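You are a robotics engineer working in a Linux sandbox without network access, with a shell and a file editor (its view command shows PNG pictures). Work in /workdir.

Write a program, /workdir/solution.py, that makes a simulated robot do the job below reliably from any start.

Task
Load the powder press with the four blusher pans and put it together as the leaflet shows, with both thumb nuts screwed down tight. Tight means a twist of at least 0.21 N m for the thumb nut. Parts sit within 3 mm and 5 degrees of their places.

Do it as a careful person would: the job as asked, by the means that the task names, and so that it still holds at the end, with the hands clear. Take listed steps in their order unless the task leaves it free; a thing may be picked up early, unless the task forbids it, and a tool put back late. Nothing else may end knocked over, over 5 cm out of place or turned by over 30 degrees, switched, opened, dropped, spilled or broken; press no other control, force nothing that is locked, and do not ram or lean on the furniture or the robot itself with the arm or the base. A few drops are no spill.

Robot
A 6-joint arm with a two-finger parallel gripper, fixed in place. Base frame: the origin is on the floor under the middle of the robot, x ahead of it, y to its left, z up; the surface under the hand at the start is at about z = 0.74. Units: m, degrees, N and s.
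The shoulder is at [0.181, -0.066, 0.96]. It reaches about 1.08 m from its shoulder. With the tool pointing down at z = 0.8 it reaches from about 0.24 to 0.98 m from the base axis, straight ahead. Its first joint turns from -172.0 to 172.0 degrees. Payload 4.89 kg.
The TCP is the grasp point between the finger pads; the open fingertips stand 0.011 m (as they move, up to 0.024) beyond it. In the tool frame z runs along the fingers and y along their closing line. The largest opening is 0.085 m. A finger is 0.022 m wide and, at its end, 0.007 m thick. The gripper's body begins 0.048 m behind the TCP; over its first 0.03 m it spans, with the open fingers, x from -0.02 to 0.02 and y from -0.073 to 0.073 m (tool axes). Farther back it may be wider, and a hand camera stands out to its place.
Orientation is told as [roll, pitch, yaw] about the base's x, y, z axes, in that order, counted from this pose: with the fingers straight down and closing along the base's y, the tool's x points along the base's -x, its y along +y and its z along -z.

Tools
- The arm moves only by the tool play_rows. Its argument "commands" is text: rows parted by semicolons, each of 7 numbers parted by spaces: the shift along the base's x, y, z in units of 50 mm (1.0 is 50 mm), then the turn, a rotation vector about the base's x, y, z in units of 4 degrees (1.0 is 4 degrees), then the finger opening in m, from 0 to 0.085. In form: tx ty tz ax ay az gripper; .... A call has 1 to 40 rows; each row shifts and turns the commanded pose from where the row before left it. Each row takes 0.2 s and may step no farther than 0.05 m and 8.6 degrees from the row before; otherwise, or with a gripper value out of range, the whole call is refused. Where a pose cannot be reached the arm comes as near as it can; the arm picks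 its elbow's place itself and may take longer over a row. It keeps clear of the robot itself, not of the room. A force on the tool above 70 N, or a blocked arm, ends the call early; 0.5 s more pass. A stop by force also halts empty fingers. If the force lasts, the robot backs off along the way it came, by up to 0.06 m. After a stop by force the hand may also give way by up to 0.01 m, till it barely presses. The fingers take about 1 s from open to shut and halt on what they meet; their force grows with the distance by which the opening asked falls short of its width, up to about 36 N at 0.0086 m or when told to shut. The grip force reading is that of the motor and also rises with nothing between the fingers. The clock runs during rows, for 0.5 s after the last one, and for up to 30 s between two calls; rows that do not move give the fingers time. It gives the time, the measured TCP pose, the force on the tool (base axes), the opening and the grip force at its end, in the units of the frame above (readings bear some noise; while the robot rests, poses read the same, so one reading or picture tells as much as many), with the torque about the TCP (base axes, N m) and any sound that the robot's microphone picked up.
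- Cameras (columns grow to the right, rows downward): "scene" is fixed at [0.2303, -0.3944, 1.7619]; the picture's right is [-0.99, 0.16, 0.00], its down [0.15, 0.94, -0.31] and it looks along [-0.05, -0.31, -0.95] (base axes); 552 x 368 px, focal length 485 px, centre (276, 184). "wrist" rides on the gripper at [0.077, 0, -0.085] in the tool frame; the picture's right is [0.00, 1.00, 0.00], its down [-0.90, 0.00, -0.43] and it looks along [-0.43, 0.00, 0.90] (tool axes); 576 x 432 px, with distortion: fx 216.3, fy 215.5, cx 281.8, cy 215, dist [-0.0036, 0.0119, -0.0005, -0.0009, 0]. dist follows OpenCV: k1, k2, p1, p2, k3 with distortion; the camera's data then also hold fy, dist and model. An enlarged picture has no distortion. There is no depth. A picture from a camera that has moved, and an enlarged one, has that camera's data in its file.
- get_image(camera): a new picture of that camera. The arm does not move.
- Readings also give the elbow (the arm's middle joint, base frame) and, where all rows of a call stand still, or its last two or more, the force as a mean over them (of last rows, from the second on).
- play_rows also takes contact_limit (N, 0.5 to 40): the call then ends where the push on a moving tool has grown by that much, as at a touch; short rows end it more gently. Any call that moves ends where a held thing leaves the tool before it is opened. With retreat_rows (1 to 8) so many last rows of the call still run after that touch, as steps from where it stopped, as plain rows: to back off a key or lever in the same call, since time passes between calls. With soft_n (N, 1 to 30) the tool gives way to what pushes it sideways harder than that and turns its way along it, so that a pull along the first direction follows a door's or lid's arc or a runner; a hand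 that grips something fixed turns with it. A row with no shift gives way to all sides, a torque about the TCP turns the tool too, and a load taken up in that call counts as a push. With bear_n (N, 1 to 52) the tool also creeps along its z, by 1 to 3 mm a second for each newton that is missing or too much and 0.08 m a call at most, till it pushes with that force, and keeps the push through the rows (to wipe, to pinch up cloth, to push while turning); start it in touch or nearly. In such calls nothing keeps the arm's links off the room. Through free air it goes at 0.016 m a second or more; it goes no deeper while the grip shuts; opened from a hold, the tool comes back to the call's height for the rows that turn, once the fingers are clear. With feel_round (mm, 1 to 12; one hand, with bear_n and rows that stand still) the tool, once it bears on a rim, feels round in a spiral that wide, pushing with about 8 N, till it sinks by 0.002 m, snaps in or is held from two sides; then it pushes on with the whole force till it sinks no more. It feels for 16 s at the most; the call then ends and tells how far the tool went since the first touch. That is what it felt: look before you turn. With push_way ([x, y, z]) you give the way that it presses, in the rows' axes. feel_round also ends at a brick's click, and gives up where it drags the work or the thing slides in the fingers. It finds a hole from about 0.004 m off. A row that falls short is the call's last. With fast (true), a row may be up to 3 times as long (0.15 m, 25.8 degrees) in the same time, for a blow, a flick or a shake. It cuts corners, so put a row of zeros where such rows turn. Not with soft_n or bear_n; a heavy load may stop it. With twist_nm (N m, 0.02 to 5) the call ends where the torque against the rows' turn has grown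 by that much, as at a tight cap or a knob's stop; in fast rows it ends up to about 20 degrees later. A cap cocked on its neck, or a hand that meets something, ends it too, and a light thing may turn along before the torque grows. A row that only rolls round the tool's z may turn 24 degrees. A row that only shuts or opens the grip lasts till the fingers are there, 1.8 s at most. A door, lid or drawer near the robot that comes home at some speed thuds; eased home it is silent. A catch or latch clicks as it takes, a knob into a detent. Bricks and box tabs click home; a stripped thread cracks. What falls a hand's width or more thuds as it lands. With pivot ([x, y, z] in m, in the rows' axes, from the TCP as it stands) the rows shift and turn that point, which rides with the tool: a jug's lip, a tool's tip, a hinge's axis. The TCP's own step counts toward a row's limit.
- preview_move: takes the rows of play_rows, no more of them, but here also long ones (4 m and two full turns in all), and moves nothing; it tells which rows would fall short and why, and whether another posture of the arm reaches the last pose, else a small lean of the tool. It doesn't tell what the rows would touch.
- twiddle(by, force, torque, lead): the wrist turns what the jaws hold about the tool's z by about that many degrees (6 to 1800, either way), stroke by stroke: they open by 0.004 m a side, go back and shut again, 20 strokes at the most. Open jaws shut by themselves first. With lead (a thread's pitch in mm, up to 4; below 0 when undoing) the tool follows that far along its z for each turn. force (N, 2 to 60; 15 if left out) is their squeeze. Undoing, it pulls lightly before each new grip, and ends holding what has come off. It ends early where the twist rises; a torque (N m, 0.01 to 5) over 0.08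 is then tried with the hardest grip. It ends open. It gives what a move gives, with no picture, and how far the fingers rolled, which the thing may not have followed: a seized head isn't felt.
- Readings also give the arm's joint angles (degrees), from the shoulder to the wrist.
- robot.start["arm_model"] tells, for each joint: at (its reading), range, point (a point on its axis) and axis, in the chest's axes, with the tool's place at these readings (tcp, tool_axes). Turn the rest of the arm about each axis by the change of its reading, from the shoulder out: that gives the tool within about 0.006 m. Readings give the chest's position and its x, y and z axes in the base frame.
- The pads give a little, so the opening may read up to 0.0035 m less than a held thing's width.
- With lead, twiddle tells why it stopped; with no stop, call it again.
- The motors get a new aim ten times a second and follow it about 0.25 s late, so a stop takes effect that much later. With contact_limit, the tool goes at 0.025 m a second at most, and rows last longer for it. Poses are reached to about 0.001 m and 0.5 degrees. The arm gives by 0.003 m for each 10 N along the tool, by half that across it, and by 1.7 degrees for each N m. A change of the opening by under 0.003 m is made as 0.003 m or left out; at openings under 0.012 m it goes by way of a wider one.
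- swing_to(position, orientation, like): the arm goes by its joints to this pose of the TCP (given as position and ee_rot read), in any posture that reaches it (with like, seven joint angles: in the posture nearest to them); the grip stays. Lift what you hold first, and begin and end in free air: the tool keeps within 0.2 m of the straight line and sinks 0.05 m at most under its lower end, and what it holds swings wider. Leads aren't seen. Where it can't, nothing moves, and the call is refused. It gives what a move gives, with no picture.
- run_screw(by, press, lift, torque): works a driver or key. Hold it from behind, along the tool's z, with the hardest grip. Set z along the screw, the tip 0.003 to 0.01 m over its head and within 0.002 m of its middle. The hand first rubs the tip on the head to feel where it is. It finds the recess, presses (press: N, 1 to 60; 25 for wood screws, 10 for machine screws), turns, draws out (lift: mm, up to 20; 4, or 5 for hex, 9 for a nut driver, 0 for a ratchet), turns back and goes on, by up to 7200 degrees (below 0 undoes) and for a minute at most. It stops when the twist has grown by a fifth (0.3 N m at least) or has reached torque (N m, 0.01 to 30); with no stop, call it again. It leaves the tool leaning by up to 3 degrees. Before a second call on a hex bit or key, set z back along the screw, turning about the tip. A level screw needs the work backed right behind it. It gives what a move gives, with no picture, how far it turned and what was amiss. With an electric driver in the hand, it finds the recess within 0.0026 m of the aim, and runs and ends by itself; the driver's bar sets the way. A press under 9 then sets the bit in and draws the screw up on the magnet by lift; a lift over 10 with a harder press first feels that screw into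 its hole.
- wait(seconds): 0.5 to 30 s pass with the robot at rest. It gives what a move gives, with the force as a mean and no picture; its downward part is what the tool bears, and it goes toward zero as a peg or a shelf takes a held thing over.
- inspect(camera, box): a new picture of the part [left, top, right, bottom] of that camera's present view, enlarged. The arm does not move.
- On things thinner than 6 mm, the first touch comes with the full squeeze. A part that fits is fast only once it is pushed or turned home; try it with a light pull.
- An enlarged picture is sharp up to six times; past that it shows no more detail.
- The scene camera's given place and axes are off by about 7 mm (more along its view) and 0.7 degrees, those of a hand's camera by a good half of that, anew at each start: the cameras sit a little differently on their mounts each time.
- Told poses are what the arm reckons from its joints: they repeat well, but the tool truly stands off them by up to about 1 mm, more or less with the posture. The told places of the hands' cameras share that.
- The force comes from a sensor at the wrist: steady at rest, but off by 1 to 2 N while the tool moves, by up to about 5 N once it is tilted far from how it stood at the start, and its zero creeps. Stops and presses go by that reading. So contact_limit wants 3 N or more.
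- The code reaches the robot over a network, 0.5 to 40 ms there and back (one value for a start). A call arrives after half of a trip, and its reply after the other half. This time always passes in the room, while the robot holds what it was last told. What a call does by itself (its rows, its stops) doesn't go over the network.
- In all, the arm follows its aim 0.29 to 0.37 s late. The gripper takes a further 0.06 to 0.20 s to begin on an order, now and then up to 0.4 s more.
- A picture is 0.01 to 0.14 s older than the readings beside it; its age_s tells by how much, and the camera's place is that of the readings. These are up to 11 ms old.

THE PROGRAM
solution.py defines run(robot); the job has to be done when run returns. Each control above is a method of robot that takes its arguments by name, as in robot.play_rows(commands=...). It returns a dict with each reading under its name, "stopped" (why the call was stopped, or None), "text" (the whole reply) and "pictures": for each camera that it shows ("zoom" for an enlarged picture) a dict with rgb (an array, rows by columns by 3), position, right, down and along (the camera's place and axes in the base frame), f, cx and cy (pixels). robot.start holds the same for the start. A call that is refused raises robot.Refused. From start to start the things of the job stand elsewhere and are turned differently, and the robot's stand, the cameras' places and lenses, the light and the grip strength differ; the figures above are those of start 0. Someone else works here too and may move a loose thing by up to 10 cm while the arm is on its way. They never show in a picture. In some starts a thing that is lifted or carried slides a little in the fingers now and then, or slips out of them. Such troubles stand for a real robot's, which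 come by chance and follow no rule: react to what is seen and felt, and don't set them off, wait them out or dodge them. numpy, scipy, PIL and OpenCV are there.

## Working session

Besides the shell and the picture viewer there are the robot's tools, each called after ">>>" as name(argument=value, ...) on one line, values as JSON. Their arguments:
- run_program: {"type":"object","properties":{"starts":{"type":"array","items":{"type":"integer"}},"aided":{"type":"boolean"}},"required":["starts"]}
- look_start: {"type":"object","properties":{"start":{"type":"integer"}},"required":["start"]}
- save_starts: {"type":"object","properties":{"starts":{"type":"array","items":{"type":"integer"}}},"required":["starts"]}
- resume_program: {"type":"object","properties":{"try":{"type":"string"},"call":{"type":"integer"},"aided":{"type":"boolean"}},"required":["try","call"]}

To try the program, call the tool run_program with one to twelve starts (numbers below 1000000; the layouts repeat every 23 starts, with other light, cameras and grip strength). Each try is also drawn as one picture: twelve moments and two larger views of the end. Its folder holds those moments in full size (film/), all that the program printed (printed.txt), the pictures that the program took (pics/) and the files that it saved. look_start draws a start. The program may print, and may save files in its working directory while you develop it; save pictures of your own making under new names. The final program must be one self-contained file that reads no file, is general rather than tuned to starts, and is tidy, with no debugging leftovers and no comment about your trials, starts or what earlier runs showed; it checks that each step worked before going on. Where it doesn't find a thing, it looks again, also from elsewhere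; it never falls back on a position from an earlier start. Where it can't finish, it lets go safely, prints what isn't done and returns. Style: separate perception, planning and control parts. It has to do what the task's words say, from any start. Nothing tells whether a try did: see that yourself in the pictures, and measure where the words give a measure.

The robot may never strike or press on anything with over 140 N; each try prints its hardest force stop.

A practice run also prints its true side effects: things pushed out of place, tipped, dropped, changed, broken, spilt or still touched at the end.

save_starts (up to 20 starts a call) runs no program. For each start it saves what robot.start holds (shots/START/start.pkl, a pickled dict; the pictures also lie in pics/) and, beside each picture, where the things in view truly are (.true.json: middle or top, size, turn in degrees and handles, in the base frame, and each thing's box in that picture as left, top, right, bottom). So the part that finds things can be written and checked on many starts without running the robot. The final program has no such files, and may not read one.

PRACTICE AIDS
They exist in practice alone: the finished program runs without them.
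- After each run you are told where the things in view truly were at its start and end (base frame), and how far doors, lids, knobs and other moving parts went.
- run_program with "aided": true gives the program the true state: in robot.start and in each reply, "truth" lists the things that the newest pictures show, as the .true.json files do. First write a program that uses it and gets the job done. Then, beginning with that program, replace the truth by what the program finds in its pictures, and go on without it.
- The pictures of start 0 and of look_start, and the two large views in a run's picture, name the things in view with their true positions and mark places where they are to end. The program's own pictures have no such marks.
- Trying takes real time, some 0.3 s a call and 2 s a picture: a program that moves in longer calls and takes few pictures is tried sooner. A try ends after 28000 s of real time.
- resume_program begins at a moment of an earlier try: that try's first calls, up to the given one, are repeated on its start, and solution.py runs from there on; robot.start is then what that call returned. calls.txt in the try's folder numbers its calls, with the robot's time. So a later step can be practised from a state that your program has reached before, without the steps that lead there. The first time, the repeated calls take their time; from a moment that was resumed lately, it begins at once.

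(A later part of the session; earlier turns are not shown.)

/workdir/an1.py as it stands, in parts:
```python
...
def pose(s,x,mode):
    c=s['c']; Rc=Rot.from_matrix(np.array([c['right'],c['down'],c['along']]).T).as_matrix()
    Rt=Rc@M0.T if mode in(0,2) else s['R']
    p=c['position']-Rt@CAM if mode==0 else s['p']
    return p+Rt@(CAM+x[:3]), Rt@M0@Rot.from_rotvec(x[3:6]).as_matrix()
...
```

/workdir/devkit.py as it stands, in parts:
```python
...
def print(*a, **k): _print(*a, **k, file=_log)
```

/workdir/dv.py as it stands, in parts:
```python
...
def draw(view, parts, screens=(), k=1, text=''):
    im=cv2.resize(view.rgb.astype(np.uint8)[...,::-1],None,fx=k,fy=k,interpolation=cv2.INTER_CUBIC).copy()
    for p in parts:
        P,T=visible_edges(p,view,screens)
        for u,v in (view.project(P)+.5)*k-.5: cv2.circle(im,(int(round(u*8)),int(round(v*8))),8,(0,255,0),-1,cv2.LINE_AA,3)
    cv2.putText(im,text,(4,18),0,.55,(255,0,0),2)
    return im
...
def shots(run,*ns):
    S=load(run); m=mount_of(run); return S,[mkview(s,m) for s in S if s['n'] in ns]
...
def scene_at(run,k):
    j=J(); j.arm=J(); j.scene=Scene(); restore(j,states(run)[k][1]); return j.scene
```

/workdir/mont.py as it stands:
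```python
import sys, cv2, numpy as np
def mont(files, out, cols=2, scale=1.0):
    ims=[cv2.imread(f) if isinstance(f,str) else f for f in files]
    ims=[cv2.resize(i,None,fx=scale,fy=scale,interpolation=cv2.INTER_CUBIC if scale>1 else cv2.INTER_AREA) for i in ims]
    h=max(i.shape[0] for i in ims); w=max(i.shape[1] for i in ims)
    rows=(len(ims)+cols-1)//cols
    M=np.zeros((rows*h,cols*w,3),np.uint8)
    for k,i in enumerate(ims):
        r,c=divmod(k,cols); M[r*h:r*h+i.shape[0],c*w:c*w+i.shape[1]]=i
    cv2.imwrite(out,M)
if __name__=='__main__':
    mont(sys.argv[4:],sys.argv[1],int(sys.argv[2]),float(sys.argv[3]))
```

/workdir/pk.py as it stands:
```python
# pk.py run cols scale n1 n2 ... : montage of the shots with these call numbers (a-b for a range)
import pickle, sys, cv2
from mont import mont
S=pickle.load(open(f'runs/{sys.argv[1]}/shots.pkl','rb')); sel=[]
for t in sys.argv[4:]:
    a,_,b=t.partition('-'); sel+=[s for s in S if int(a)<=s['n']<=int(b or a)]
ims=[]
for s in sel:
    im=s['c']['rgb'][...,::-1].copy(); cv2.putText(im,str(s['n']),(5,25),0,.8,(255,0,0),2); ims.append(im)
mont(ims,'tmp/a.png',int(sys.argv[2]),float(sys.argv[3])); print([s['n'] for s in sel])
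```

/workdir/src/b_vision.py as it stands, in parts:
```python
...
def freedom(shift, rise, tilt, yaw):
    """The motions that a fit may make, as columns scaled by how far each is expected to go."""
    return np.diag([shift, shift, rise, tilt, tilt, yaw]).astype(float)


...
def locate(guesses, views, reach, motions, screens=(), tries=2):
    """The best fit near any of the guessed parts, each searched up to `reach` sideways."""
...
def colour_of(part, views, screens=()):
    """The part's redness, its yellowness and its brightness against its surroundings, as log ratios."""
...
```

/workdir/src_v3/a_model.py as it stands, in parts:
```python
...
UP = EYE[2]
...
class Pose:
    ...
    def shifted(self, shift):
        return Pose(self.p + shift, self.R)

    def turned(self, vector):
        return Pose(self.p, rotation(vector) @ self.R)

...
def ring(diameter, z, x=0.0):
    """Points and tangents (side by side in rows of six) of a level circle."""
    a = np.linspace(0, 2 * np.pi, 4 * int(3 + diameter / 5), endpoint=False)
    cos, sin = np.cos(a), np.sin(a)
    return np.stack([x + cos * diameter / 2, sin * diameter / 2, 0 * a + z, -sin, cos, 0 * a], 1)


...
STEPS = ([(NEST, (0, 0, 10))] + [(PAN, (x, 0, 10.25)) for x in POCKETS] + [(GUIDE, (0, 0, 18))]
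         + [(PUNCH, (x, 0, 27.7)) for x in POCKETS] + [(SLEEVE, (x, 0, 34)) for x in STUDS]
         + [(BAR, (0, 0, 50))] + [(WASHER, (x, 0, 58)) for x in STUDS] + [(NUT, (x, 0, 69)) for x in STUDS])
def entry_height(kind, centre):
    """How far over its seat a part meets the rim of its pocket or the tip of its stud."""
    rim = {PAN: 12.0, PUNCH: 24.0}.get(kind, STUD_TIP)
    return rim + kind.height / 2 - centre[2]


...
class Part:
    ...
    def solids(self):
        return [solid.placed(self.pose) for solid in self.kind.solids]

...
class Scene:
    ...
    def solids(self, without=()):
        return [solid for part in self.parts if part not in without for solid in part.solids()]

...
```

```bash
cd /workdir && sed -n 149,450p runs/022_start121/log.txt | cut -c1-230
```

```text
  278/ 288  === STEP 6 punch  wall 412 cpu 79
  278/ 288  take <punch [  89.81 -628.9   764.48] tilt 0.3 yaw 0.0 s 0.58 err [-0.19  0.1   0.48]> (-54.0, 0, 27.7)
  278/ 289   choose_grip -> Grip([  89.82 -629.03  790.53] [-180.     -0.02   -0.28] rest False open 39 cost 0.0)
  284/ 292   refind -> True <punch [  89.66 -629.07  764.64] tilt 0.0 yaw -0.0 s 0.80 err [-0.34 -0.07  0.64]>
  284/ 293   choose_grip -> Grip([  89.66 -629.07  790.7 ] [180.  -0.  -0.] rest False open 39 cost 0.0)
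  286/ 296   refind -> True <punch [  89.71 -629.21  764.55] tilt 0.0 yaw -0.0 s 0.72 err [-0.29 -0.21  0.55]>
  291/ 299   creep -> touched False miss [-0.71 -0.19 -0.3 ] F [ 0.2  0.5 -0.3]
  294/ 303   check_hand -> in hand [ 1.02 -0.05 25.81] swing 0.1 w 24.5 <punch [  90.67 -628.85  789.99] tilt 0.1 yaw -0.0 s 0.64 err [-0.33  0.15  0.99]>
  294/ 303  @@ FAULT rim punch
  297/ 308  check_hand -> in hand [ 1.12 -0.05 25.74] swing 0.4 w 24.5 <punch [ 125.78 -708.05  810.36] tilt 0.3 yaw -0.0 s 0.66 err [-0.22 -0.05  0.36]>
  299/ 309  creep -> touched False miss [-0.61  0.06  1.09] F [-0.7  0.8  2.6]
  302/ 311  finish punch (-54.0, 0, 27.7)
  307/ 319   press_in -> <press base [ 179.73 -707.29  757.35] tilt 0.0 yaw 0.1 s 0.00 err [-0.27 -0.29  0.35] 0.1>
  307/ 319   inspect_seat -> None None press <press base [ 179.73 -707.29  757.35] tilt 0.0 yaw 0.1 s 0.00 err [-0.27 -0.29  0.35] 0.1>
  307/ 319  finish -> False
  307/ 319  !! TROUBLE Trouble('the punch is not in its seat')
  307/ 319  free_hand
  309/ 321  === STEP 6 punch AGAIN wall 445 cpu 81
  315/ 339  finish punch (-54.0, 0, 27.7)
  326/ 346   press_in -> <press base [ 179.89 -707.36  757.38] tilt 0.0 yaw 0.1 s 0.00 err [-0.11 -0.36  0.38] 0.1>
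  326/ 346   inspect_seat -> None None press <press base [ 179.89 -707.36  757.38] tilt 0.0 yaw 0.1 s 0.00 err [-0.11 -0.36  0.38] 0.1>
  326/ 346  finish -> False
  326/ 346  finish punch (-18.0, 0, 27.7)
  330/ 353   press_in -> <press base [ 179.82 -707.36  757.26] tilt 0.0 yaw 0.1 s 0.00 err [-0.18 -0.36  0.26] 0.1>
  330/ 353   inspect_seat -> None None press <press base [ 179.82 -707.36  757.26] tilt 0.0 yaw 0.1 s 0.00 err [-0.18 -0.36  0.26] 0.1>
  330/ 353  finish -> False
  330/ 353  finish punch (18.0, 0, 27.7)
  335/ 360   press_in -> <press base [ 179.79 -707.49  756.92] tilt 0.0 yaw 0.2 s 0.00 err [-0.21 -0.49 -0.08] 0.2>
  335/ 360   inspect_seat -> None None press <press base [ 179.79 -707.49  756.92] tilt 0.0 yaw 0.2 s 0.00 err [-0.21 -0.49 -0.08] 0.2>
  335/ 360  finish -> False
  335/ 360  finish punch (54.0, 0, 27.7)
  340/ 367   press_in -> <press base [ 179.87 -707.38  757.03] tilt 0.0 yaw 0.2 s 0.00 err [-0.13 -0.38  0.03] 0.2>
  340/ 367   inspect_seat -> None None press <press base [ 179.87 -707.38  757.03] tilt 0.0 yaw 0.2 s 0.00 err [-0.13 -0.38  0.03] 0.2>
  340/ 367  finish -> False
  340/ 367  search punch
  346/ 385  search -> 
                <press base [ 179.87 -707.38  757.03] tilt 0.0 yaw 0.2 s 0.71 err [-0.13 -0.38  0.03] 0.2>
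                <pressure bar [ 179.82 -842.16  764.76] tilt 0.6 yaw 0.0 s 0.67 err [-0.18 -0.16 -0.24] 0.0>
                <punch [ -90.39 -869.23  764.51] tilt 1.0 yaw -0.0 s 0.61 err [-0.39 -0.23  0.51]>
                <punch [ -58.26 -709.03  764.66] tilt 1.2 yaw -0.0 s 0.59 err [-0.26 -0.03  0.66]>
                <punch [  35.54 -732.46  764.32] tilt 0.9 yaw -0.0 s 0.52 err [-0.46 -0.46  0.32]>
                <stop sleeve [ 442.47 -913.43  750.13] tilt 0.3 yaw -0.0 s 0.52 err [ 0.47 -0.43  0.13]>
                <stop sleeve [-183.01 -770.23  748.19] tilt 90.3 yaw 179.8 s 0.41 err [-1.01 -0.23 -0.81]>
                <thick washer [ -28.59 -657.16  762.89] tilt 0.2 yaw 0.0 s 0.72 err [-0.59 -0.16 -0.11]>
                <thick washer [ 388.18 -657.09  762.32] tilt 0.2 yaw 0.0 s 0.71 err [ 0.18 -0.09 -0.68]>
                <thumb nut [   7.49 -626.42  757.75] tilt 0.8 yaw -0.0 s 0.70>
                <thumb nut [ 297.51 -640.97  758.22] tilt 1.3 yaw -0.0 s 0.69>
  346/ 385  take <punch [  35.54 -732.46  764.32] tilt 0.9 yaw -0.0 s 0.52 err [-0.46 -0.46  0.32]> (-54.0, 0, 27.7)
  346/ 386   choose_grip -> Grip([  35.71 -732.1   790.37] [180.    -0.38   0.79] rest False open 39 cost 0.0)
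  380/ 389   refind -> True <punch [  35.89 -732.09  764.73] tilt 0.0 yaw 0.0 s 0.74 err [-0.11 -0.09  0.73]>
  380/ 390   choose_grip -> Grip([  35.89 -732.09  790.78] [-180.   -0.    0.] rest False open 39 cost 0.0)
  381/ 393   refind -> True <punch [  35.88 -732.08  764.98] tilt 0.0 yaw -0.0 s 0.73 err [-0.12 -0.08  0.98]>
  386/ 396   creep -> touched False miss [0.32 0.38 0.37] F [-0.3  0.2 -0.2]
  389/ 400   check_hand -> in hand [-0.35 -0.05 26.7 ] swing 0.1 w 24.5 <punch [  35.99 -731.7   789.9 ] tilt 0.1 yaw 0.0 s 0.58 err [-0.01  0.3   0.9 ]>
  389/ 400  insert (-54.0, 0, 27.7)
  393/ 405   check_hand -> in hand [-0.69 -0.04 25.07] swing 2.7 w 24.5 <punch [ 124.95 -708.44  815.43] tilt 2.6 yaw -0.1 s 0.54 err [-0.05 -0.44  0.43]>
  393/ 406   press_in -> <press base [ 179.43 -707.37  757.13] tilt 0.0 yaw 0.2 s 0.00 err [-0.57 -0.37  0.13] 0.2>
  396/ 408   creep -> touched True miss [-0.54 -0.37 14.59] F [-1.4 -0.6  2.7]
  398/ 410   check_hand -> in hand [ 1.47 -0.08 34.47] swing 2.7 w 24.5 <punch [ 127.77 -706.8   800.23] tilt 0.2 yaw 0.3 s 0.54 err [0.77 0.2  2.23]>
  399/ 413   check_hand -> in hand [ 1.55 -0.09 34.21] swing 2.9 w 24.5 <punch [ 126.44 -706.69  810.19] tilt 0.4 yaw 0.3 s 0.54 err [0.44 0.31 3.19]>
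  399/ 414   press_in -> <press base [ 179.98 -706.65  757.17] tilt 0.0 yaw 0.2 s 0.00 err [-0.02  0.35  0.17] 0.2>
  402/ 416   creep -> touched True miss [0.7  0.04 5.65] F [0.2 1.2 1.2]
  403/ 418   check_hand -> in hand [ 1.49 -0.1  34.38] swing 2.7 w 24.5 <punch [ 126.71 -706.54  810.16] tilt 0.5 yaw -0.2 s 0.55 err [0.71 0.46 2.16]>
  404/ 421   check_hand -> in hand [ 1.53 -0.12 34.29] swing 2.7 w 24.5 <punch [ 125.62 -707.56  810.11] tilt 0.2 yaw 0.3 s 0.55 err [0.62 0.44 3.11]>
  404/ 422   press_in -> <press base [ 179.98 -706.82  757.31] tilt 0.0 yaw 0.2 s 0.00 err [-0.02  0.18  0.31] 0.2>
  407/ 424   creep -> touched True miss [ 0.27 -0.48 14.11] F [ 1.1  0.7 -0.4]
  408/ 426   check_hand -> in hand [ 1.66 -0.11 34.03] swing 2.8 w 24.5 <punch [ 125.54 -706.96  810.77] tilt 0.3 yaw 0.3 s 0.54 err [0.54 0.04 2.77]>
  410/ 429   check_hand -> in hand [ 1.64 -0.1  34.07] swing 2.8 w 24.5 <punch [ 125.16 -707.65  809.96] tilt 0.3 yaw 0.3 s 0.54 err [1.16 0.35 2.96]>
  410/ 430   press_in -> <press base [ 179.73 -706.94  757.02] tilt 0.0 yaw 0.2 s 0.00 err [-0.27  0.06  0.02] 0.2>
  412/ 432   creep -> touched True miss [-0.35  0.26  5.93] F [-0.5  0.4 -0.5]
  414/ 434   check_hand -> in hand [ 1.54 -0.11 34.22] swing 2.8 w 24.5 <punch [ 126.27 -706.95  809.5 ] tilt 0.2 yaw 0.3 s 0.54 err [0.27 0.05 2.5 ]>
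  415/ 437   check_hand -> in hand [ 1.61 -0.11 34.07] swing 2.8 w 24.5 <punch [ 125.49 -707.79  810.53] tilt 0.3 yaw -0.2 s 0.53 err [0.49 0.21 2.53]>
  415/ 438   press_in -> <press base [ 179.73 -706.98  757.21] tilt 0.0 yaw 0.2 s 0.00 err [-0.27  0.02  0.21] 0.2>
  418/ 440   creep -> touched True miss [ 0.43  0.02 14.54] F [-0.5  0.1 -0.6]
  419/ 442   check_hand -> in hand [ 1.59 -0.14 34.13] swing 2.8 w 24.5 <punch [ 125.07 -707.07  810.37] tilt 0.3 yaw -0.2 s 0.55 err [ 1.07 -0.07  2.37]>
  420/ 445   check_hand -> in hand [ 1.59 -0.12 34.12] swing 2.8 w 24.5 <punch [ 125.32 -707.13  810.11] tilt 0.2 yaw 0.3 s 0.54 err [ 0.32 -0.13  3.11]>
  420/ 446   press_in -> <press base [ 179.29 -706.86  757.06] tilt 0.0 yaw 0.2 s 0.00 err [-0.71  0.14  0.06] 0.2>
  423/ 448   creep -> touched True miss [-0.06 -0.45 15.24] F [ 0.   0.7 -1.5]
  424/ 450   check_hand -> in hand [ 1.48 -0.14 34.55] swing 2.4 w 24.5 <punch [ 125.52 -706.62  809.17] tilt 0.5 yaw 0.3 s 0.53 err [0.52 0.38 2.17]>
  425/ 453   check_hand -> in hand [ 1.53 -0.12 34.43] swing 2.4 w 24.5 <punch [ 126.23 -707.16  810.37] tilt 0.2 yaw 0.3 s 0.53 err [ 0.23 -0.16  2.37]>
  425/ 454   press_in -> <press base [ 179.24 -706.75  757.28] tilt 0.0 yaw 0.2 s 0.00 err [-0.76  0.25  0.28] 0.2>
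  428/ 456   creep -> touched True miss [ 0.35  0.35 13.39] F [-0.8  0.8 -0.5]
  429/ 458   check_hand -> in hand [ 1.54 -0.11 34.45] swing 2.5 w 24.5 <punch [ 125.44 -707.57  810.75] tilt 0.2 yaw 0.3 s 0.53 err [ 0.44 -0.57  2.75]>
  430/ 461   check_hand -> in hand [ 1.51 -0.11 34.54] swing 2.4 w 24.5 <punch [ 125.33 -707.64  810.35] tilt 0.3 yaw -0.2 s 0.55 err [ 0.33 -0.64  2.35]>
  430/ 462   press_in -> <press base [ 179.   -707.17  757.1 ] tilt 0.0 yaw 0.2 s 0.00 err [-1.   -0.17  0.1 ] 0.2>
  433/ 464   creep -> touched True miss [ 0.67  0.33 13.26] F [0.8 0.6 0.2]
  434/ 466   check_hand -> in hand [ 1.55 -0.13 34.46] swing 2.5 w 24.5 <punch [ 125.07 -707.92  811.03] tilt 0.3 yaw -0.2 s 0.54 err [1.07 0.08 2.03]>
  434/ 466   !! TROUBLE in insert Trouble('the punch would not go in')
  434/ 466  free_hand
  436/ 469   check_hand -> in hand [ 1.68 -0.12 34.18] swing 2.6 w 24.5 <punch [ 125.1  -707.83  841.11] tilt 0.4 yaw -0.2 s 0.51 err [1.1  0.17 3.11]>
  436/ 469   set_down M
  438/ 472    check_hand -> in hand [ 1.77 -0.16 33.84] swing 2.9 w 24.5 <punch [ 208.41 -631.65  799.37] tilt 0.4 yaw -0.2 s 0.43 err [1.41 0.35 2.37]>
  442/ 474    creep -> touched False miss [-0.61 -0.    0.82] F [-0.4  1.  -0.4]
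  443/ 475    creep -> touched True miss [-0.81 -0.1   6.92] F [-0.5  0.7  0.5]
  446/ 477  === STEP 6 punch AGAIN wall 726 cpu 154
  454/ 496  finish punch (-54.0, 0, 27.7)
  464/ 503   press_in -> <press base [ 179.35 -707.19  757.21] tilt 0.0 yaw 0.1 s 0.00 err [-0.65 -0.19  0.21] 0.1>
  464/ 503   inspect_seat -> None None press <press base [ 179.35 -707.19  757.21] tilt 0.0 yaw 0.1 s 0.00 err [-0.65 -0.19  0.21] 0.1>
  464/ 503  finish -> False
  464/ 503  finish punch (-18.0, 0, 27.7)
  468/ 510   press_in -> <press base [ 179.07 -707.11  756.97] tilt 0.0 yaw 0.1 s 0.00 err [-0.93 -0.11 -0.03] 0.1>
  468/ 510   inspect_seat -> None None press <press base [ 179.07 -707.11  756.97] tilt 0.0 yaw 0.1 s 0.00 err [-0.93 -0.11 -0.03] 0.1>
  468/ 510  finish -> False
  468/ 510  finish punch (18.0, 0, 27.7)
  473/ 517   press_in -> <press base [ 179.24 -707.03  757.35] tilt 0.0 yaw 0.2 s 0.00 err [-0.76 -0.03  0.35] 0.2>
  473/ 517   inspect_seat -> None None press <press base [ 179.24 -707.03  757.35] tilt 0.0 yaw 0.2 s 0.00 err [-0.76 -0.03  0.35] 0.2>
  473/ 517  finish -> False
  473/ 517  finish punch (54.0, 0, 27.7)
  478/ 524   press_in -> <press base [ 179.23 -707.17  757.19] tilt 0.0 yaw 0.2 s 0.00 err [-0.77 -0.17  0.19] 0.2>
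  478/ 524   inspect_seat -> None None press <press base [ 179.23 -707.17  757.19] tilt 0.0 yaw 0.2 s 0.00 err [-0.77 -0.17  0.19] 0.2>
  478/ 524  finish -> False
  478/ 524  search punch
  484/ 542  search -> 
                <press base [ 179.23 -707.17  757.19] tilt 0.0 yaw 0.2 s 0.71 err [-0.77 -0.17  0.19] 0.2>
                <pressure bar [ 179.93 -842.37  764.79] tilt 0.5 yaw 0.0 s 0.68 err [-0.07 -0.37 -0.21] 0.0>
                <punch [ -90.61 -869.62  764.12] tilt 1.2 yaw -0.0 s 0.62 err [-0.61 -0.62  0.12]>
                <punch [ -58.38 -709.28  764.32] tilt 1.2 yaw -0.0 s 0.59 err [-0.38 -0.28  0.32]>
                <stop sleeve [ 442.49 -913.76  750.12] tilt 0.5 yaw -0.0 s 0.52 err [ 0.49 -0.76  0.12]>
                <stop sleeve [-182.98 -770.35  748.12] tilt 90.2 yaw 178.9 s 0.39 err [-0.98 -0.35 -0.88]>
                <thick washer [ 388.33 -657.3   762.2 ] tilt 0.4 yaw 0.0 s 0.72 err [ 0.33 -0.3  -0.8 ]>
                <thick washer [ -28.6  -657.37  762.57] tilt 0.2 yaw 0.0 s 0.71 err [-0.6  -0.37 -0.43]>
                <thumb nut [   7.48 -626.63  757.46] tilt 1.0 yaw -0.0 s 0.69>
                <thumb nut [ 297.85 -641.24  757.71] tilt 1.4 yaw -0.0 s 0.68>
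  484/ 542  take <punch [ -58.38 -709.28  764.32] tilt 1.2 yaw -0.0 s 0.59 err [-0.38 -0.28  0.32]> (-54.0, 0, 27.7)
  484/ 543   choose_grip -> Grip([ -57.9  -709.01  790.36] [179.99  -1.06   0.59] rest False open 39 cost 0.0)
  517/ 546   refind -> True <punch [ -58.11 -709.24  764.86] tilt 0.0 yaw -0.0 s 0.69 err [-0.11 -0.24  0.86]>
  517/ 547   choose_grip -> Grip([ -58.11 -709.24  790.91] [180.  -0.   0.] rest False open 39 cost 0.0)
  519/ 550   refind -> True <punch [ -58.09 -709.16  765.  ] tilt 0.0 yaw -0.0 s 0.68 err [-0.09 -0.16  1.  ]>
  524/ 553   creep -> touched False miss [ 0.29 -0.14 -0.05] F [ 0.1  0.7 -0.2]
  527/ 557   check_hand -> in hand [-0.26 -0.06 26.4 ] swing 0.2 w 24.5 <punch [ -58.07 -709.09  789.3 ] tilt 0.2 yaw 0.0 s 0.60 err [-0.07 -0.09  0.3 ]>
  527/ 557  insert (-54.0, 0, 27.7)
  532/ 562   check_hand -> in hand [-0.13 -0.08 26.27] swing 0.2 w 24.5 <punch [ 125.56 -707.41  809.83] tilt 0.3 yaw 0.0 s 0.68 err [ 0.56 -0.41  0.83]>
  532/ 563   press_in -> <press base [ 179.29 -707.06  757.05] tilt 0.0 yaw 0.2 s 0.00 err [-0.71 -0.06  0.05] 0.2>
  535/ 565   creep -> touched True miss [-0.08 -0.12  3.49] F [-0.7  1.3  0.6]
  538/ 567  finish punch (-54.0, 0, 27.7)
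  545/ 577   press_in -> <press base [ 179.2  -707.23  756.92] tilt 0.0 yaw 0.1 s 0.00 err [-0.8  -0.23 -0.08] 0.1>
  545/ 577   inspect_seat -> <punch [ 124.83 -707.58  785.61] tilt 0.2 yaw 0.1 s 0.67 err [-0.17  0.42  0.61]> [-0.26 -0.22  0.86] press <press base [ 179.09 -707.29  757.05] tilt 0.0 yaw 0.1 s 0.00 err [-0.91 -0.29  0.05] 0.1>
  545/ 577  finish -> True
  545/ 577  === STEP 7 punch  wall 940 cpu 224
  545/ 577  take <punch [ -90.61 -869.62  764.12] tilt 1.2 yaw -0.0 s 0.62 err [-0.61 -0.62  0.12]> (-18.0, 0, 27.7)
  545/ 578   choose_grip -> Grip([ -90.27 -869.22  790.17] [179.99  -0.74   0.89] rest False open 39 cost 0.0)
  548/ 581   refind -> True <punch [ -90.19 -868.71  764.56] tilt 0.0 yaw -0.0 s 0.69 err [-0.19  0.29  0.56]>
  548/ 582   choose_grip -> Grip([ -90.19 -868.71  790.61] [180.  -0.  -0.] rest False open 39 cost 0.0)
  550/ 585   refind -> True <punch [ -90.16 -869.06  764.79] tilt 0.0 yaw -0.0 s 0.63 err [-0.16 -0.06  0.79]>
  555/ 588   creep -> touched False miss [-0.54 -0.14  0.36] F [-0.7  0.2  0.5]
  558/ 592   check_hand -> in hand [ 0.33 -0.03 26.74] swing 0.1 w 24.5 <punch [ -89.93 -869.27  789.26] tilt 0.2 yaw -0.0 s 0.54 err [ 0.07 -0.27  0.26]>
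  558/ 592  insert (-18.0, 0, 27.7)
  563/ 597   check_hand -> in hand [ 0.33 -0.06 26.88] swing 0.3 w 24.5 <punch [ 160.49 -707.65  809.81] tilt 0.2 yaw -0.0 s 0.69 err [-0.51  0.35 -0.19]>
  563/ 598   press_in -> <press base [ 179.27 -707.03  757.24] tilt 0.0 yaw 0.1 s 0.00 err [-0.73 -0.03  0.24] 0.1>
  567/ 600   creep -> touched True miss [ 0.41 -0.    2.98] F [-0.8  0.4  1. ]
  570/ 602  finish punch (-18.0, 0, 27.7)
  575/ 610   press_in -> <press base [ 179.1  -707.17  757.31] tilt 0.0 yaw 0.2 s 0.00 err [-0.9  -0.17  0.31] 0.2>
  575/ 610   inspect_seat -> <punch [ 161.41 -707.23  786.  ] tilt 0.5 yaw 0.2 s 0.63 err [-0.59 -0.23  1.  ]> [0.24 0.   0.82] press <press base [ 179.17 -707.18  757.48] tilt 0.0 yaw 0.2 s 0.00 err [-0.83 -0.18  0.48] 0.2>
  575/ 610  finish -> True
  575/ 610  === STEP 8 punch  wall 974 cpu 226
  575/ 610  search punch
  582/ 628   search_press punch
  614/ 632    go -> NO GOAL
  614/ 632  search -> 
                <press base [ 179.17 -707.18  757.48] tilt 0.0 yaw 0.2 s 0.71 err [-0.83 -0.18  0.48] 0.2>
                <pressure bar [ 179.72 -842.14  764.82] tilt 0.4 yaw 0.0 s 0.65 err [-0.28 -0.14 -0.18] 0.0>
                <stop sleeve [ 442.33 -913.47  750.09] tilt 0.3 yaw -0.0 s 0.52 err [ 0.33 -0.47  0.09]>
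                <stop sleeve [-182.86 -770.03  748.3 ] tilt 90.4 yaw -179.4 s 0.39 err [-0.86 -0.03 -0.7 ]>
                <thick washer [ 387.94 -657.12  762.53] tilt 0.3 yaw 0.0 s 0.71 err [-0.06 -0.12 -0.47]>
                <thick washer [ -28.53 -657.13  763.04] tilt 0.3 yaw -0.0 s 0.70 err [-0.53 -0.13  0.04]>
                <thumb nut [   7.48 -626.44  757.83] tilt 0.9 yaw -0.0 s 0.69>
                <thumb nut [ 297.69 -640.98  757.82] tilt 1.3 yaw 0.0 s 0.67>
                <punch [ 162.78 -707.61  796.39] tilt 0.5 yaw -0.0 s 0.74 err [ 0.78 -0.61 11.39]>
                <punch [ 221.71 -632.16  767.75] tilt 23.7 yaw 0.3 s 0.35 err [14.71 -0.16  3.75]>
  614/ 632  take <punch [ 162.78 -707.61  796.39] tilt 0.5 yaw -0.0 s 0.74 err [ 0.78 -0.61 11.39]> (18.0, 0, 27.7)
  614/ 633   choose_grip -> Grip([ 163.03 -707.61  822.45] [-0.    0.55  0.01] rest False open 39 cost 0.0)
  633/ 636   refind -> True <punch [ 160.   -707.84  786.57] tilt 6.2 yaw 0.1 s 0.76 err [-2.   -0.84  1.57]>
  633/ 637   choose_grip -> Grip([ 162.59 -706.78  812.47] [ 0.12  5.71 -2.32] rest False open 39 cost 0.0)
  635/ 640   refind -> True <punch [ 161.32 -707.    786.3 ] tilt 0.0 yaw -0.0 s 0.73 err [-0.68 -0.    1.3 ]>
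  635/ 641   choose_grip -> Grip([ 161.32 -707.    812.35] [-0. -0. -0.] rest False open 39 cost 0.0)
  637/ 644   refind -> False <punch [ 161.32 -707.    786.3 ] tilt 0.0 yaw -0.0 s 0.73 err [-0.68 -0.    1.3 ]>
  637/ 644   !! TROUBLE in line_up Trouble('the punch is no longer where it was seen')
  637/ 644  free_hand
  639/ 646  === STEP 8 punch AGAIN wall 1140 cpu 324
  644/ 664  finish punch (18.0, 0, 27.7)
  655/ 671   press_in -> <press base [ 179.19 -707.2   757.04] tilt 0.0 yaw 0.2 s 0.00 err [-0.81 -0.2   0.04] 0.2>
  655/ 671   inspect_seat -> None None press <press base [ 179.19 -707.2   757.04] tilt 0.0 yaw 0.2 s 0.00 err [-0.81 -0.2   0.04] 0.2>
  655/ 671  finish -> False
  655/ 671  finish punch (54.0, 0, 27.7)
  659/ 678   press_in -> <press base [ 179.25 -707.08  757.  ] tilt 0.0 yaw 0.2 s 0.00 err [-0.75 -0.08  0.  ] 0.2>
  659/ 678   inspect_seat -> None None press <press base [ 179.25 -707.08  757.  ] tilt 0.0 yaw 0.2 s 0.00 err [-0.75 -0.08  0.  ] 0.2>
  659/ 678  finish -> False
  659/ 678  search punch
  666/ 696   search_press punch
  698/ 700    go -> NO GOAL
  698/ 700  search -> 
                <press base [ 179.25 -707.08  757.  ] tilt 0.0 yaw 0.2 s 0.71 err [-0.75 -0.08  0.  ] 0.2>
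                <pressure bar [ 179.69 -842.35  764.65] tilt 0.4 yaw 0.1 s 0.65 err [-0.31 -0.35 -0.35] 0.1>
                <stop sleeve [ 442.54 -913.68  749.94] tilt 0.3 yaw -0.0 s 0.51 err [ 0.54 -0.68 -0.06]>
                <stop sleeve [-183.57 -770.35  747.7 ] tilt 90.6 yaw 179.9 s 0.40 err [-1.57 -0.35 -1.3 ]>
                <thick washer [ -28.91 -657.22  762.4 ] tilt 0.2 yaw 0.0 s 0.71 err [-0.91 -0.22 -0.6 ]>
                <thick washer [ 388.13 -657.15  762.24] tilt 0.4 yaw -0.0 s 0.70 err [ 0.13 -0.15 -0.76]>
                <thumb nut [ 297.63 -640.96  757.79] tilt 1.2 yaw 0.0 s 0.68>
                <thumb nut [   7.24 -626.48  757.32] tilt 0.9 yaw -0.0 s 0.68>
                <punch [ 162.87 -707.47  796.24] tilt 0.6 yaw 0.0 s 0.74 err [ 0.87 -0.47 11.24]>
                <punch [ 221.6  -632.19  768.18] tilt 23.6 yaw -1.2 s 0.39 err [14.6  -0.19  4.18]>
  698/ 700  take <punch [ 162.87 -707.47  796.24] tilt 0.6 yaw 0.0 s 0.74 err [ 0.87 -0.47 11.24]> (18.0, 0, 27.7)
  698/ 701   choose_grip -> Grip([ 163.16 -707.52  822.29] [0.   0.62 0.09] rest False open 39 cost 0.0)
  720/ 704   refind -> True <punch [ 160.08 -707.73  786.52] tilt 6.1 yaw 0.1 s 0.75 err [-1.92 -0.73  1.52]>
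  720/ 705   choose_grip -> Grip([ 162.66 -706.68  812.42] [ 0.12  5.7  -2.29] rest False open 39 cost 0.0)
  722/ 708   refind -> True <punch [ 161.37 -706.85  786.17] tilt 0.0 yaw -0.0 s 0.71 err [-0.63  0.15  1.17]>
  722/ 709   choose_grip -> Grip([ 161.37 -706.85  812.22] [-0.  0.  0.] rest False open 39 cost 0.0)
  724/ 712   refind -> True <punch [ 161.4  -707.24  785.97] tilt 0.0 yaw -0.0 s 0.71 err [-0.6  -0.24  0.97]>
  729/ 715   creep -> touched False miss [-0.2  -0.36  0.28] F [-0.2  0.4 -0.6]
  732/ 719   check_hand -> in hand [-0.09 -0.01 26.34] swing 0.3 w 24.5 <punch [ 161.38 -707.41  810.36] tilt 0.3 yaw -0.0 s 0.66 err [-0.62 -0.41  0.36]>
  732/ 719  insert (18.0, 0, 27.7)
  735/ 724   check_hand -> in hand [-0.02 -0.02 26.2 ] swing 0.3 w 24.5 <punch [ 197.76 -707.17  810.4 ] tilt 0.2 yaw 0.5 s 0.66 err [-0.24 -0.17  0.4 ]>
  735/ 725   press_in -> <press base [ 179.36 -707.25  757.28] tilt 0.0 yaw 0.2 s 0.00 err [-0.64 -0.25  0.28] 0.2>
  738/ 727   creep -> touched False miss [ 0.36 -0.74  3.62] F [-1.2  1.4  7. ]
  741/ 729  finish punch (18.0, 0, 27.7)
  746/ 737   press_in -> <press base [ 179.83 -707.08  757.25] tilt 0.0 yaw 0.1 s 0.00 err [-0.17 -0.08  0.25] 0.1>
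  746/ 737   inspect_seat -> <punch [ 198.08 -707.64  785.97] tilt 0.1 yaw 0.1 s 0.66 err [0.08 0.36 0.97]> [ 0.24 -0.58  1.02] press <press base [ 179.84 -707.09  757.25] tilt 0.0 yaw 0.1 s 0.00 err [-0.16 -0.09  0.25] 0.1>
  746/ 737  finish -> True
  746/ 737  === STEP 9 punch  wall 1358 cpu 450
  746/ 737  take <punch [ 221.6  -632.19  768.18] tilt 23.6 yaw -1.2 s 0.39 err [14.6  -0.19  4.18]> (54.0, 0, 27.7)
  746/ 738   choose_grip -> Grip([ 211.2  -631.51  792.06] [ -1.16 -23.55  -1.03] rest False open 39 cost 0.0)
  749/ 741   refind -> True <punch [ 204.64 -632.27  763.77] tilt 0.0 yaw -0.0 s 0.33 err [-2.36 -0.27 -0.23]>
  755/ 744   refind -> False <punch [ 204.64 -632.27  763.77] tilt 0.0 yaw -0.0 s 0.33 err [-2.36 -0.27 -0.23]>
  759/ 747   refind -> True <punch [ 207.18 -632.28  765.03] tilt 0.0 yaw 0.0 s 0.34 err [ 0.18 -0.28  1.03]>
  759/ 747   !! TROUBLE in confirm Trouble('the punch is not where it was seen')
  759/ 747  free_hand
  761/ 749  === STEP 9 punch AGAIN wall 1368 cpu 451
  765/ 767  finish punch (54.0, 0, 27.7)
  782/ 774   press_in -> <press base [ 179.84 -707.34  757.12] tilt 0.0 yaw 0.2 s 0.00 err [-0.16 -0.34  0.12] 0.2>
  782/ 774   inspect_seat -> None None press <press base [ 179.84 -707.34  757.12] tilt 0.0 yaw 0.2 s 0.00 err [-0.16 -0.34  0.12] 0.2>
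  782/ 774  finish -> False
  782/ 774  search punch
  789/ 792   search_press punch
  821/ 796    go -> NO GOAL
  821/ 796  search -> 
                <press base [ 179.84 -707.34  757.12] tilt 0.0 yaw 0.2 s 0.71 err [-0.16 -0.34  0.12] 0.2>
                <pressure bar [ 179.73 -842.31  764.89] tilt 0.7 yaw 0.1 s 0.63 err [-0.27 -0.31 -0.11] 0.1>
                <stop sleeve [ 442.44 -913.78  750.17] tilt 0.3 yaw 0.0 s 0.51 err [ 0.44 -0.78  0.17]>
                <stop sleeve [-182.97 -770.3   748.33] tilt 90.1 yaw -179.1 s 0.37 err [-0.97 -0.3  -0.67]>
                <thick washer [ 387.88 -657.3   762.79] tilt 0.3 yaw -0.0 s 0.69 err [-0.12 -0.3  -0.21]>
                <thick washer [ -28.62 -657.37  762.85] tilt 0.2 yaw -0.0 s 0.69 err [-0.62 -0.37 -0.15]>
                <thumb nut [ 297.58 -641.04  758.17] tilt 1.2 yaw 0.0 s 0.68>
                <thumb nut [   7.47 -626.67  757.78] tilt 0.9 yaw 0.0 s 0.65>
                <punch [ 196.17 -707.58  796.75] tilt 0.9 yaw -0.0 s 0.63 err [-1.83  0.42 11.75]>
  821/ 796  take <punch [ 196.17 -707.58  796.75] tilt 0.9 yaw -0.0 s 0.63 err [-1.83  0.42 11.75]> (54.0, 0, 27.7)
  821/ 797   choose_grip -> Grip([ 196.04 -707.96  822.8 ] [-0.   -0.29  0.84] rest False open 39 cost 0.0)
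  843/ 800   refind -> True <punch [ 197.58 -705.42  787.26] tilt 10.3 yaw 0.1 s 0.61 err [-0.42  2.58  2.26]>
  843/ 801   choose_grip -> Grip([ 198.2  -710.04  812.89] [ 0.06  1.38 10.21] rest False open 39 cost 0.0)
  845/ 804   refind -> True <punch [ 197.98 -708.01  786.14] tilt 0.0 yaw -0.0 s 0.71 err [-0.02 -0.01  1.14]>
  845/ 805   choose_grip -> Grip([ 197.98 -708.01  812.19] [-0. -0. -0.] rest False open 39 cost 0.0)
  846/ 808   refind -> True <punch [ 197.92 -707.82  786.19] tilt 0.0 yaw -0.0 s 0.73 err [-0.08  0.18  1.19]>
  851/ 811   creep -> touched False miss [0.18 0.02 0.16] F [-1.1  0.5 -0.1]
  854/ 815   check_hand -> in hand [ 0.53 -0.02 26.12] swing 0.3 w 24.5 <punch [ 197.67 -708.11  811.68] tilt 0.3 yaw -0.0 s 0.67 err [-0.33 -0.11  0.68]>
  854/ 815  insert (54.0, 0, 27.7)
  858/ 820   check_hand -> in hand [ 0.48 -0.03 26.25] swing 0.4 w 24.5 <punch [ 234.   -706.88  810.25] tilt 0.1 yaw -0.0 s 0.64 err [-1.    0.12  1.25]>
  858/ 821   press_in -> <press base [ 179.66 -707.17  757.37] tilt 0.0 yaw 0.2 s 0.00 err [-0.34 -0.17  0.37] 0.2>
  861/ 823   creep -> touched True miss [-0.37 -0.66  3.18] F [-0.5  0.2  1. ]
  864/ 825  finish punch (54.0, 0, 27.7)
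  871/ 835   press_in -> <press base [ 179.69 -707.19  757.19] tilt 0.0 yaw 0.1 s 0.00 err [-0.31 -0.19  0.19] 0.1>
  871/ 835   inspect_seat -> <punch [ 233.61 -707.42  785.89] tilt 0.3 yaw 0.1 s 0.63 err [-0.39 -0.42  0.89]> [-0.03 -0.29  0.92] press <press base [ 179.64 -707.18  757.28] tilt 0.0 yaw 0.1 s 0.00 err [-0.36 -0.18  0.28] 0.1>
  871/ 835  finish -> True
  871/ 835  === STEP 10 stop sleeve  wall 1559 cpu 567
  871/ 835  take <stop sleeve [ 442.44 -913.78  750.17] tilt 0.3 yaw 0.0 s 0.51 err [ 0.44 -0.78  0.17]> (-88.0, 0, 34)
  871/ 836   choose_grip -> Grip([ 444.68 -905.86  770.38] [-104.86  -23.92   -0.35] rest True open 32 cost 15.5)
  875/ 839   refind -> True <stop sleeve [ 442.18 -913.49  749.96] tilt 0.0 yaw -0.0 s 0.65 err [ 0.18 -0.49 -0.04]>
  875/ 840   choose_grip -> Grip([ 444.32 -905.51  770.16] [-105.  -24.    0.] rest True open 32 cost 15.4)
  876/ 843   refind -> True <stop sleeve [ 442.08 -913.59  749.91] tilt 0.0 yaw -0.0 s 0.65 err [ 0.08 -0.59 -0.09]>
  882/ 846   creep -> touched False miss [ 0.18  0.22 -0.01] F [-0.9  2.4 -0.7]
  885/ 850   check_hand -> in hand [ 0.31  0.03 21.49] swing 24.7 w 17.5 <stop sleeve [ 442.42 -913.44  775.26] tilt 0.6 yaw -0.0 s 0.70 err [-0.58 -0.44  0.26]>
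  885/ 850  set_down M
  891/ 857   check_hand -> in hand [-0.82 -0.12 17.96] swing 26.4 w 17.1 <stop sleeve [ 208.   -633.59  818.86] tilt 0.2 yaw 14.9 s 0.73 err [0.   0.41 0.86]>
  894/ 859   creep -> touched True miss [-0.56 -1.98 53.81] F [-0.4  3.6  6.5]
  897/ 865   check_hand -> in hand [-1.13 -0.16 17.64] swing 27.9 w 17.1 <stop sleeve [ 209.14 -572.63  784.69] tilt 1.6 yaw 15.2 s 0.77 err [ 0.14 -0.63  0.69]>
  901/ 867   creep -> touched False miss [ 0.03 -0.31 -0.23] F [-0.5  2.5 -1.2]
  902/ 868   creep -> touched True miss [ 0.03 -0.21  5.37] F [ 0.   2.7 -0.1]
  905/ 870  take <stop sleeve [ 209.16 -572.5   750.17] tilt 0.2 yaw 14.9 s 1.00 err [-0.84  1.5   0.17]> (-88.0, 0, 34)
  905/ 871   choose_grip -> Grip([ 209.14 -572.44  772.47] [179.88   0.05   0.17] rest False open 32 cost 0.0)
  911/ 875   refind -> True <stop sleeve [ 210.01 -573.69  750.51] tilt 0.0 yaw 0.0 s 0.80 err [0.01 0.31 0.51]>
  911/ 876   choose_grip -> Grip([ 210.01 -573.69  772.81] [-180.   -0.    0.] rest False open 32 cost 0.0)
  912/ 879   refind -> True <stop sleeve [ 210.11 -573.61  751.02] tilt 0.0 yaw -0.0 s 0.80 err [0.11 0.39 1.02]>
  918/ 882   creep -> touched False miss [ 0.09 -0.39 -0.62] F [-0.7  0.3  0.3]
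  921/ 886   check_hand -> in hand [-0.15 -0.05 22.45] swing 0.9 w 17.1 <stop sleeve [ 210.01 -573.45  776.05] tilt 0.8 yaw -0.0 s 0.75 err [ 0.01 -0.45  0.05]>
  921/ 886  insert (-88.0, 0, 34)
  924/ 890   check_hand -> in hand [-0.18 -0.08 22.47] swing 0.8 w 17.1 <stop sleeve [  91.49 -707.32  854.13] tilt 0.3 yaw -0.0 s 0.80 err [-0.51 -0.32  0.13]>
  924/ 891   press_in -> <press base [ 179.62 -707.42  757.05] tilt 0.0 yaw 0.1 s 0.00 err [-0.38 -0.42  0.05] 0.1>
  929/ 893   creep -> touched True miss [ 0.08 -0.09  2.79] F [-0.5  0.5  0.5]
  932/ 895  finish stop sleeve (-88.0, 0, 34)
  939/ 905   press_in -> <press base [ 179.69 -707.45  757.13] tilt 0.0 yaw 0.0 s 0.00 err [-0.31 -0.45  0.13] 0.0>
  939/ 905   inspect_seat -> <stop sleeve [  91.55 -707.78  791.11] tilt 0.9 yaw 0.0 s 0.74 err [-0.45  0.22  0.11]> [-0.09 -0.17 -0.14] press <press base [ 179.64 -707.53  757.25] tilt 0.0 yaw 0.1 s 0.00 err [-0.36 -0.53  0.25] 0
  939/ 905  finish -> True
  939/ 905  === STEP 11 stop sleeve  wall 1629 cpu 571
  939/ 905  take <stop sleeve [-182.97 -770.3   748.33] tilt 90.1 yaw -179.1 s 0.37 err [-0.97 -0.3  -0.67]> (88.0, 0, 34)
  939/ 906   choose_grip -> Grip([-196.42 -770.39  768.54] [  0.37 -29.92   0.  ] rest True open 32 cost 0.0)
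  945/ 909   refind -> True <stop sleeve [-182.66 -770.32  748.58] tilt 90.0 yaw 91.7 s 0.61 err [-0.66 -0.32 -0.42]>
  945/ 910   choose_grip -> Grip([-196.13 -770.73  768.52] [  1.71 -30.    -0.  ] rest True open 32 cost 0.0)
  947/ 913   refind -> True <stop sleeve [-183.03 -770.11  749.29] tilt 90.0 yaw 92.1 s 0.64 err [-1.03 -0.11  0.29]>
  953/ 916   creep -> touched False miss [ 0.8   0.11 -0.13] F [0.4 0.4 0.4]
  956/ 920   check_hand -> in hand [-1.53 -0.06 23.84] swing 118.8 w 17.1 <stop sleeve [-182.84 -770.19  774.28] tilt 89.0 yaw 2.9 s 0.82 err [-0.84 -0.19  0.28]>
  956/ 920  set_down M
  970/ 929   check_hand -> in hand [ 0.79  0.04 22.93] swing 115.9 w 17.5 <stop sleeve [ 206.92 -633.14  818.3 ] tilt 177.8 yaw -29.6 s 0.79 err [-0.08 -0.14 -0.7 ]>
  971/ 930   ##  play_rows stopped in row 1: the force on the tool passed its limit at 76 N (the readings are from after the stop); the commanded pose is now the measured one | t: 970.8 position: [0.1875, -0.6227, 0.8278] ee_rot: 
  971/ 930   !! TROUBLE in set_down Trouble('the arm was stopped: stopped in row 1: the force on the tool passed its limit at 76 N (the readings are from after the stop); the commanded pose is now the measured one')
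```

```bash
cd /workdir && python3 pk.py 022_start121 3 0.8 311-319 405-410 500-503 && cp tmp/a.png tmp/b.png && python3 pk.py 022_start121 3 0.8 741-747 857
```

```text
[315, 318, 319, 405, 406, 410, 502, 503]
[741, 744, 747, 857]
```

View /workdir/tmp/b.png

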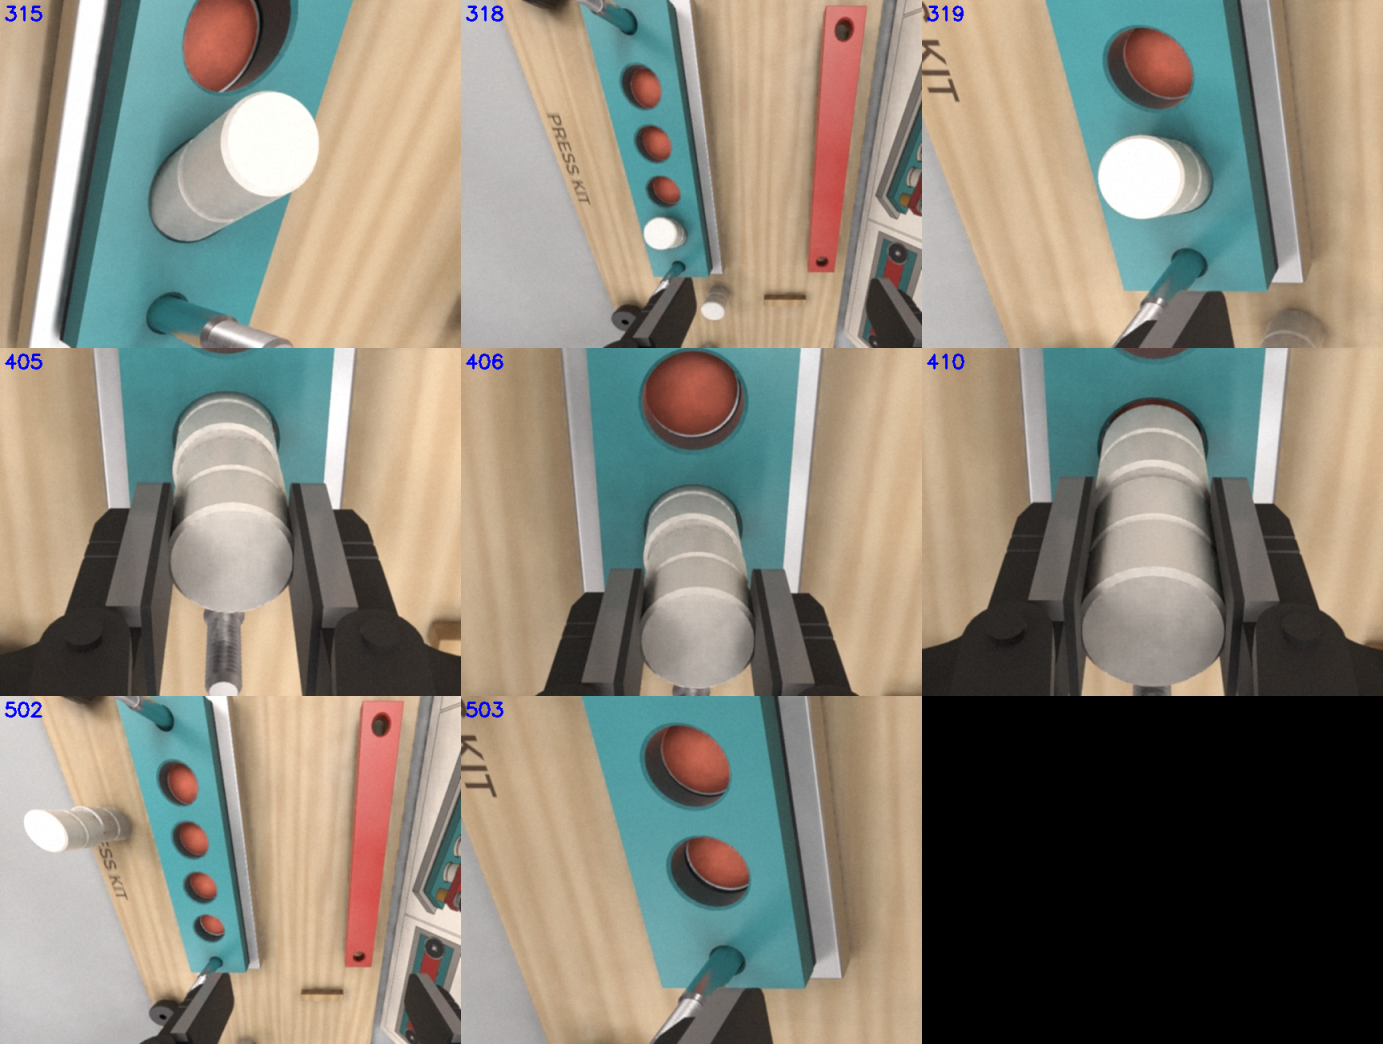

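View /workdir/tmp/a.png

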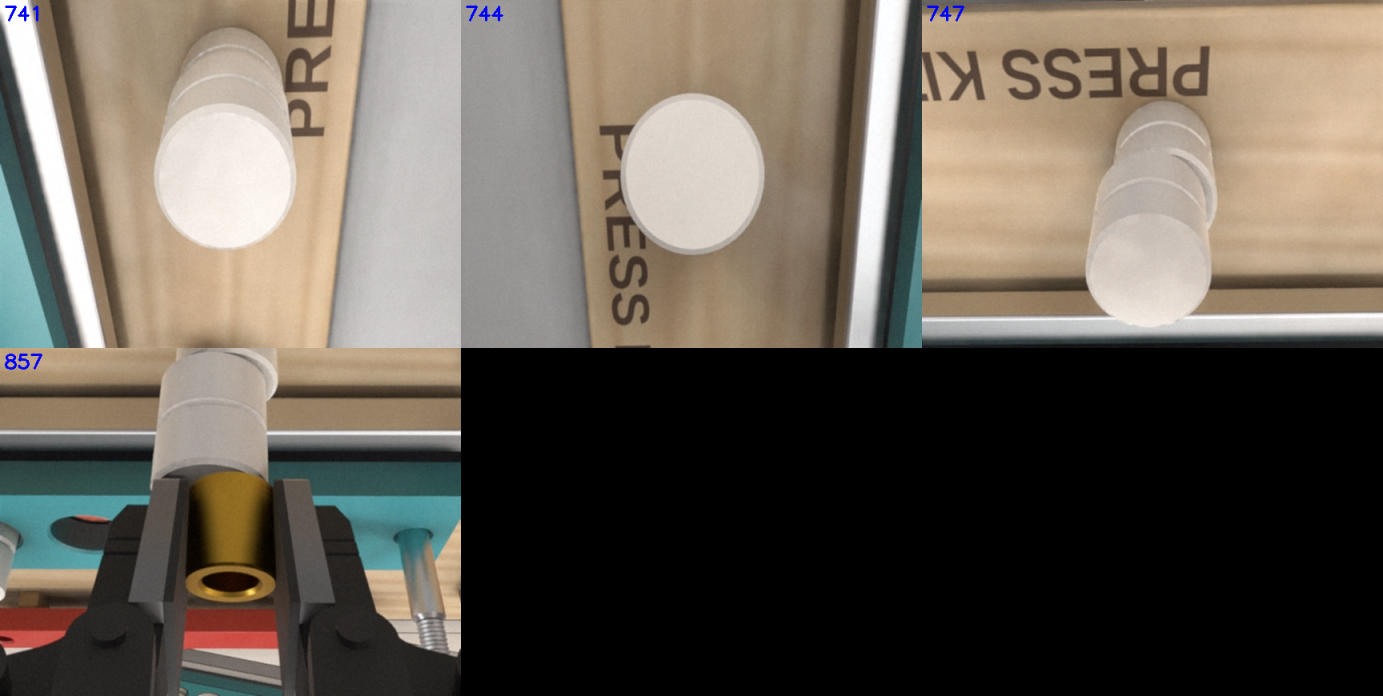

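```bash
cd /workdir && cat > t16.py <<'E'
from dv import *
run='022_start121'; S,V=shots(run,315,318,319); sc=scene_at(run,6); kind,centre=STEPS[6]
seat=sc.seat(centre); print(seat.p,[ (t['centre'],t['tilt']) for s in S if s['n']==315 for t in s['truth'] if t['name']=='punch'])
screens=sc.press.solids(); motions=freedom(1.5,2,4,1)
low = [Part(kind, seat.shifted(UP * dz)) for dz in (0, 2, 4)]
f=locate(low, V, 3, motions, screens, tries=3); print(f.pose.p-seat.p,f.score,colour_of(f,V,screens))
leans = 8 * ring(2, 0)[::3, :3]
high = [Part(kind, seat.shifted(UP * dz).turned(seat.R @ lean)) for dz in np.arange(2, entry_height(kind, centre) + 4, 2.5) for lean in [(0, 0, 0), *leans]]
f=locate(high, V, 3, motions, screens, tries=6); print(f.pose.p-seat.p,f.pose.z,f.score,colour_of(f,V,screens))
g=locate(high, V, 7, motions, screens, tries=6); print(g.pose.p-seat.p,g.pose.z,g.score,colour_of(g,V,screens))
mont([draw(v,[f],screens) for v in V]+[draw(v,[g],screens) for v in V],'tmp/a.png',3,.8)
E
python3 t16.py
```

```text
[ 125.92 -707.41  785.06] [([-0.058, -0.709, 0.764], 0), ([-0.09, -0.869, 0.764], 0), ([0.13, -0.708, 0.789], 25), ([0.036, -0.732, 0.764], 0)]
[ 3.27  0.73 -0.11] 0.16433209817642488 [0.01 0.02 0.35]
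[3.36 0.1  1.87] [0.24 0.01 0.97] 0.2435334734321215 [0.01 0.02 0.36]
[ 5.19 -0.76  4.34] [ 0.26 -0.04  0.97] 0.3526960936668937 [0.   0.01 0.45]
```

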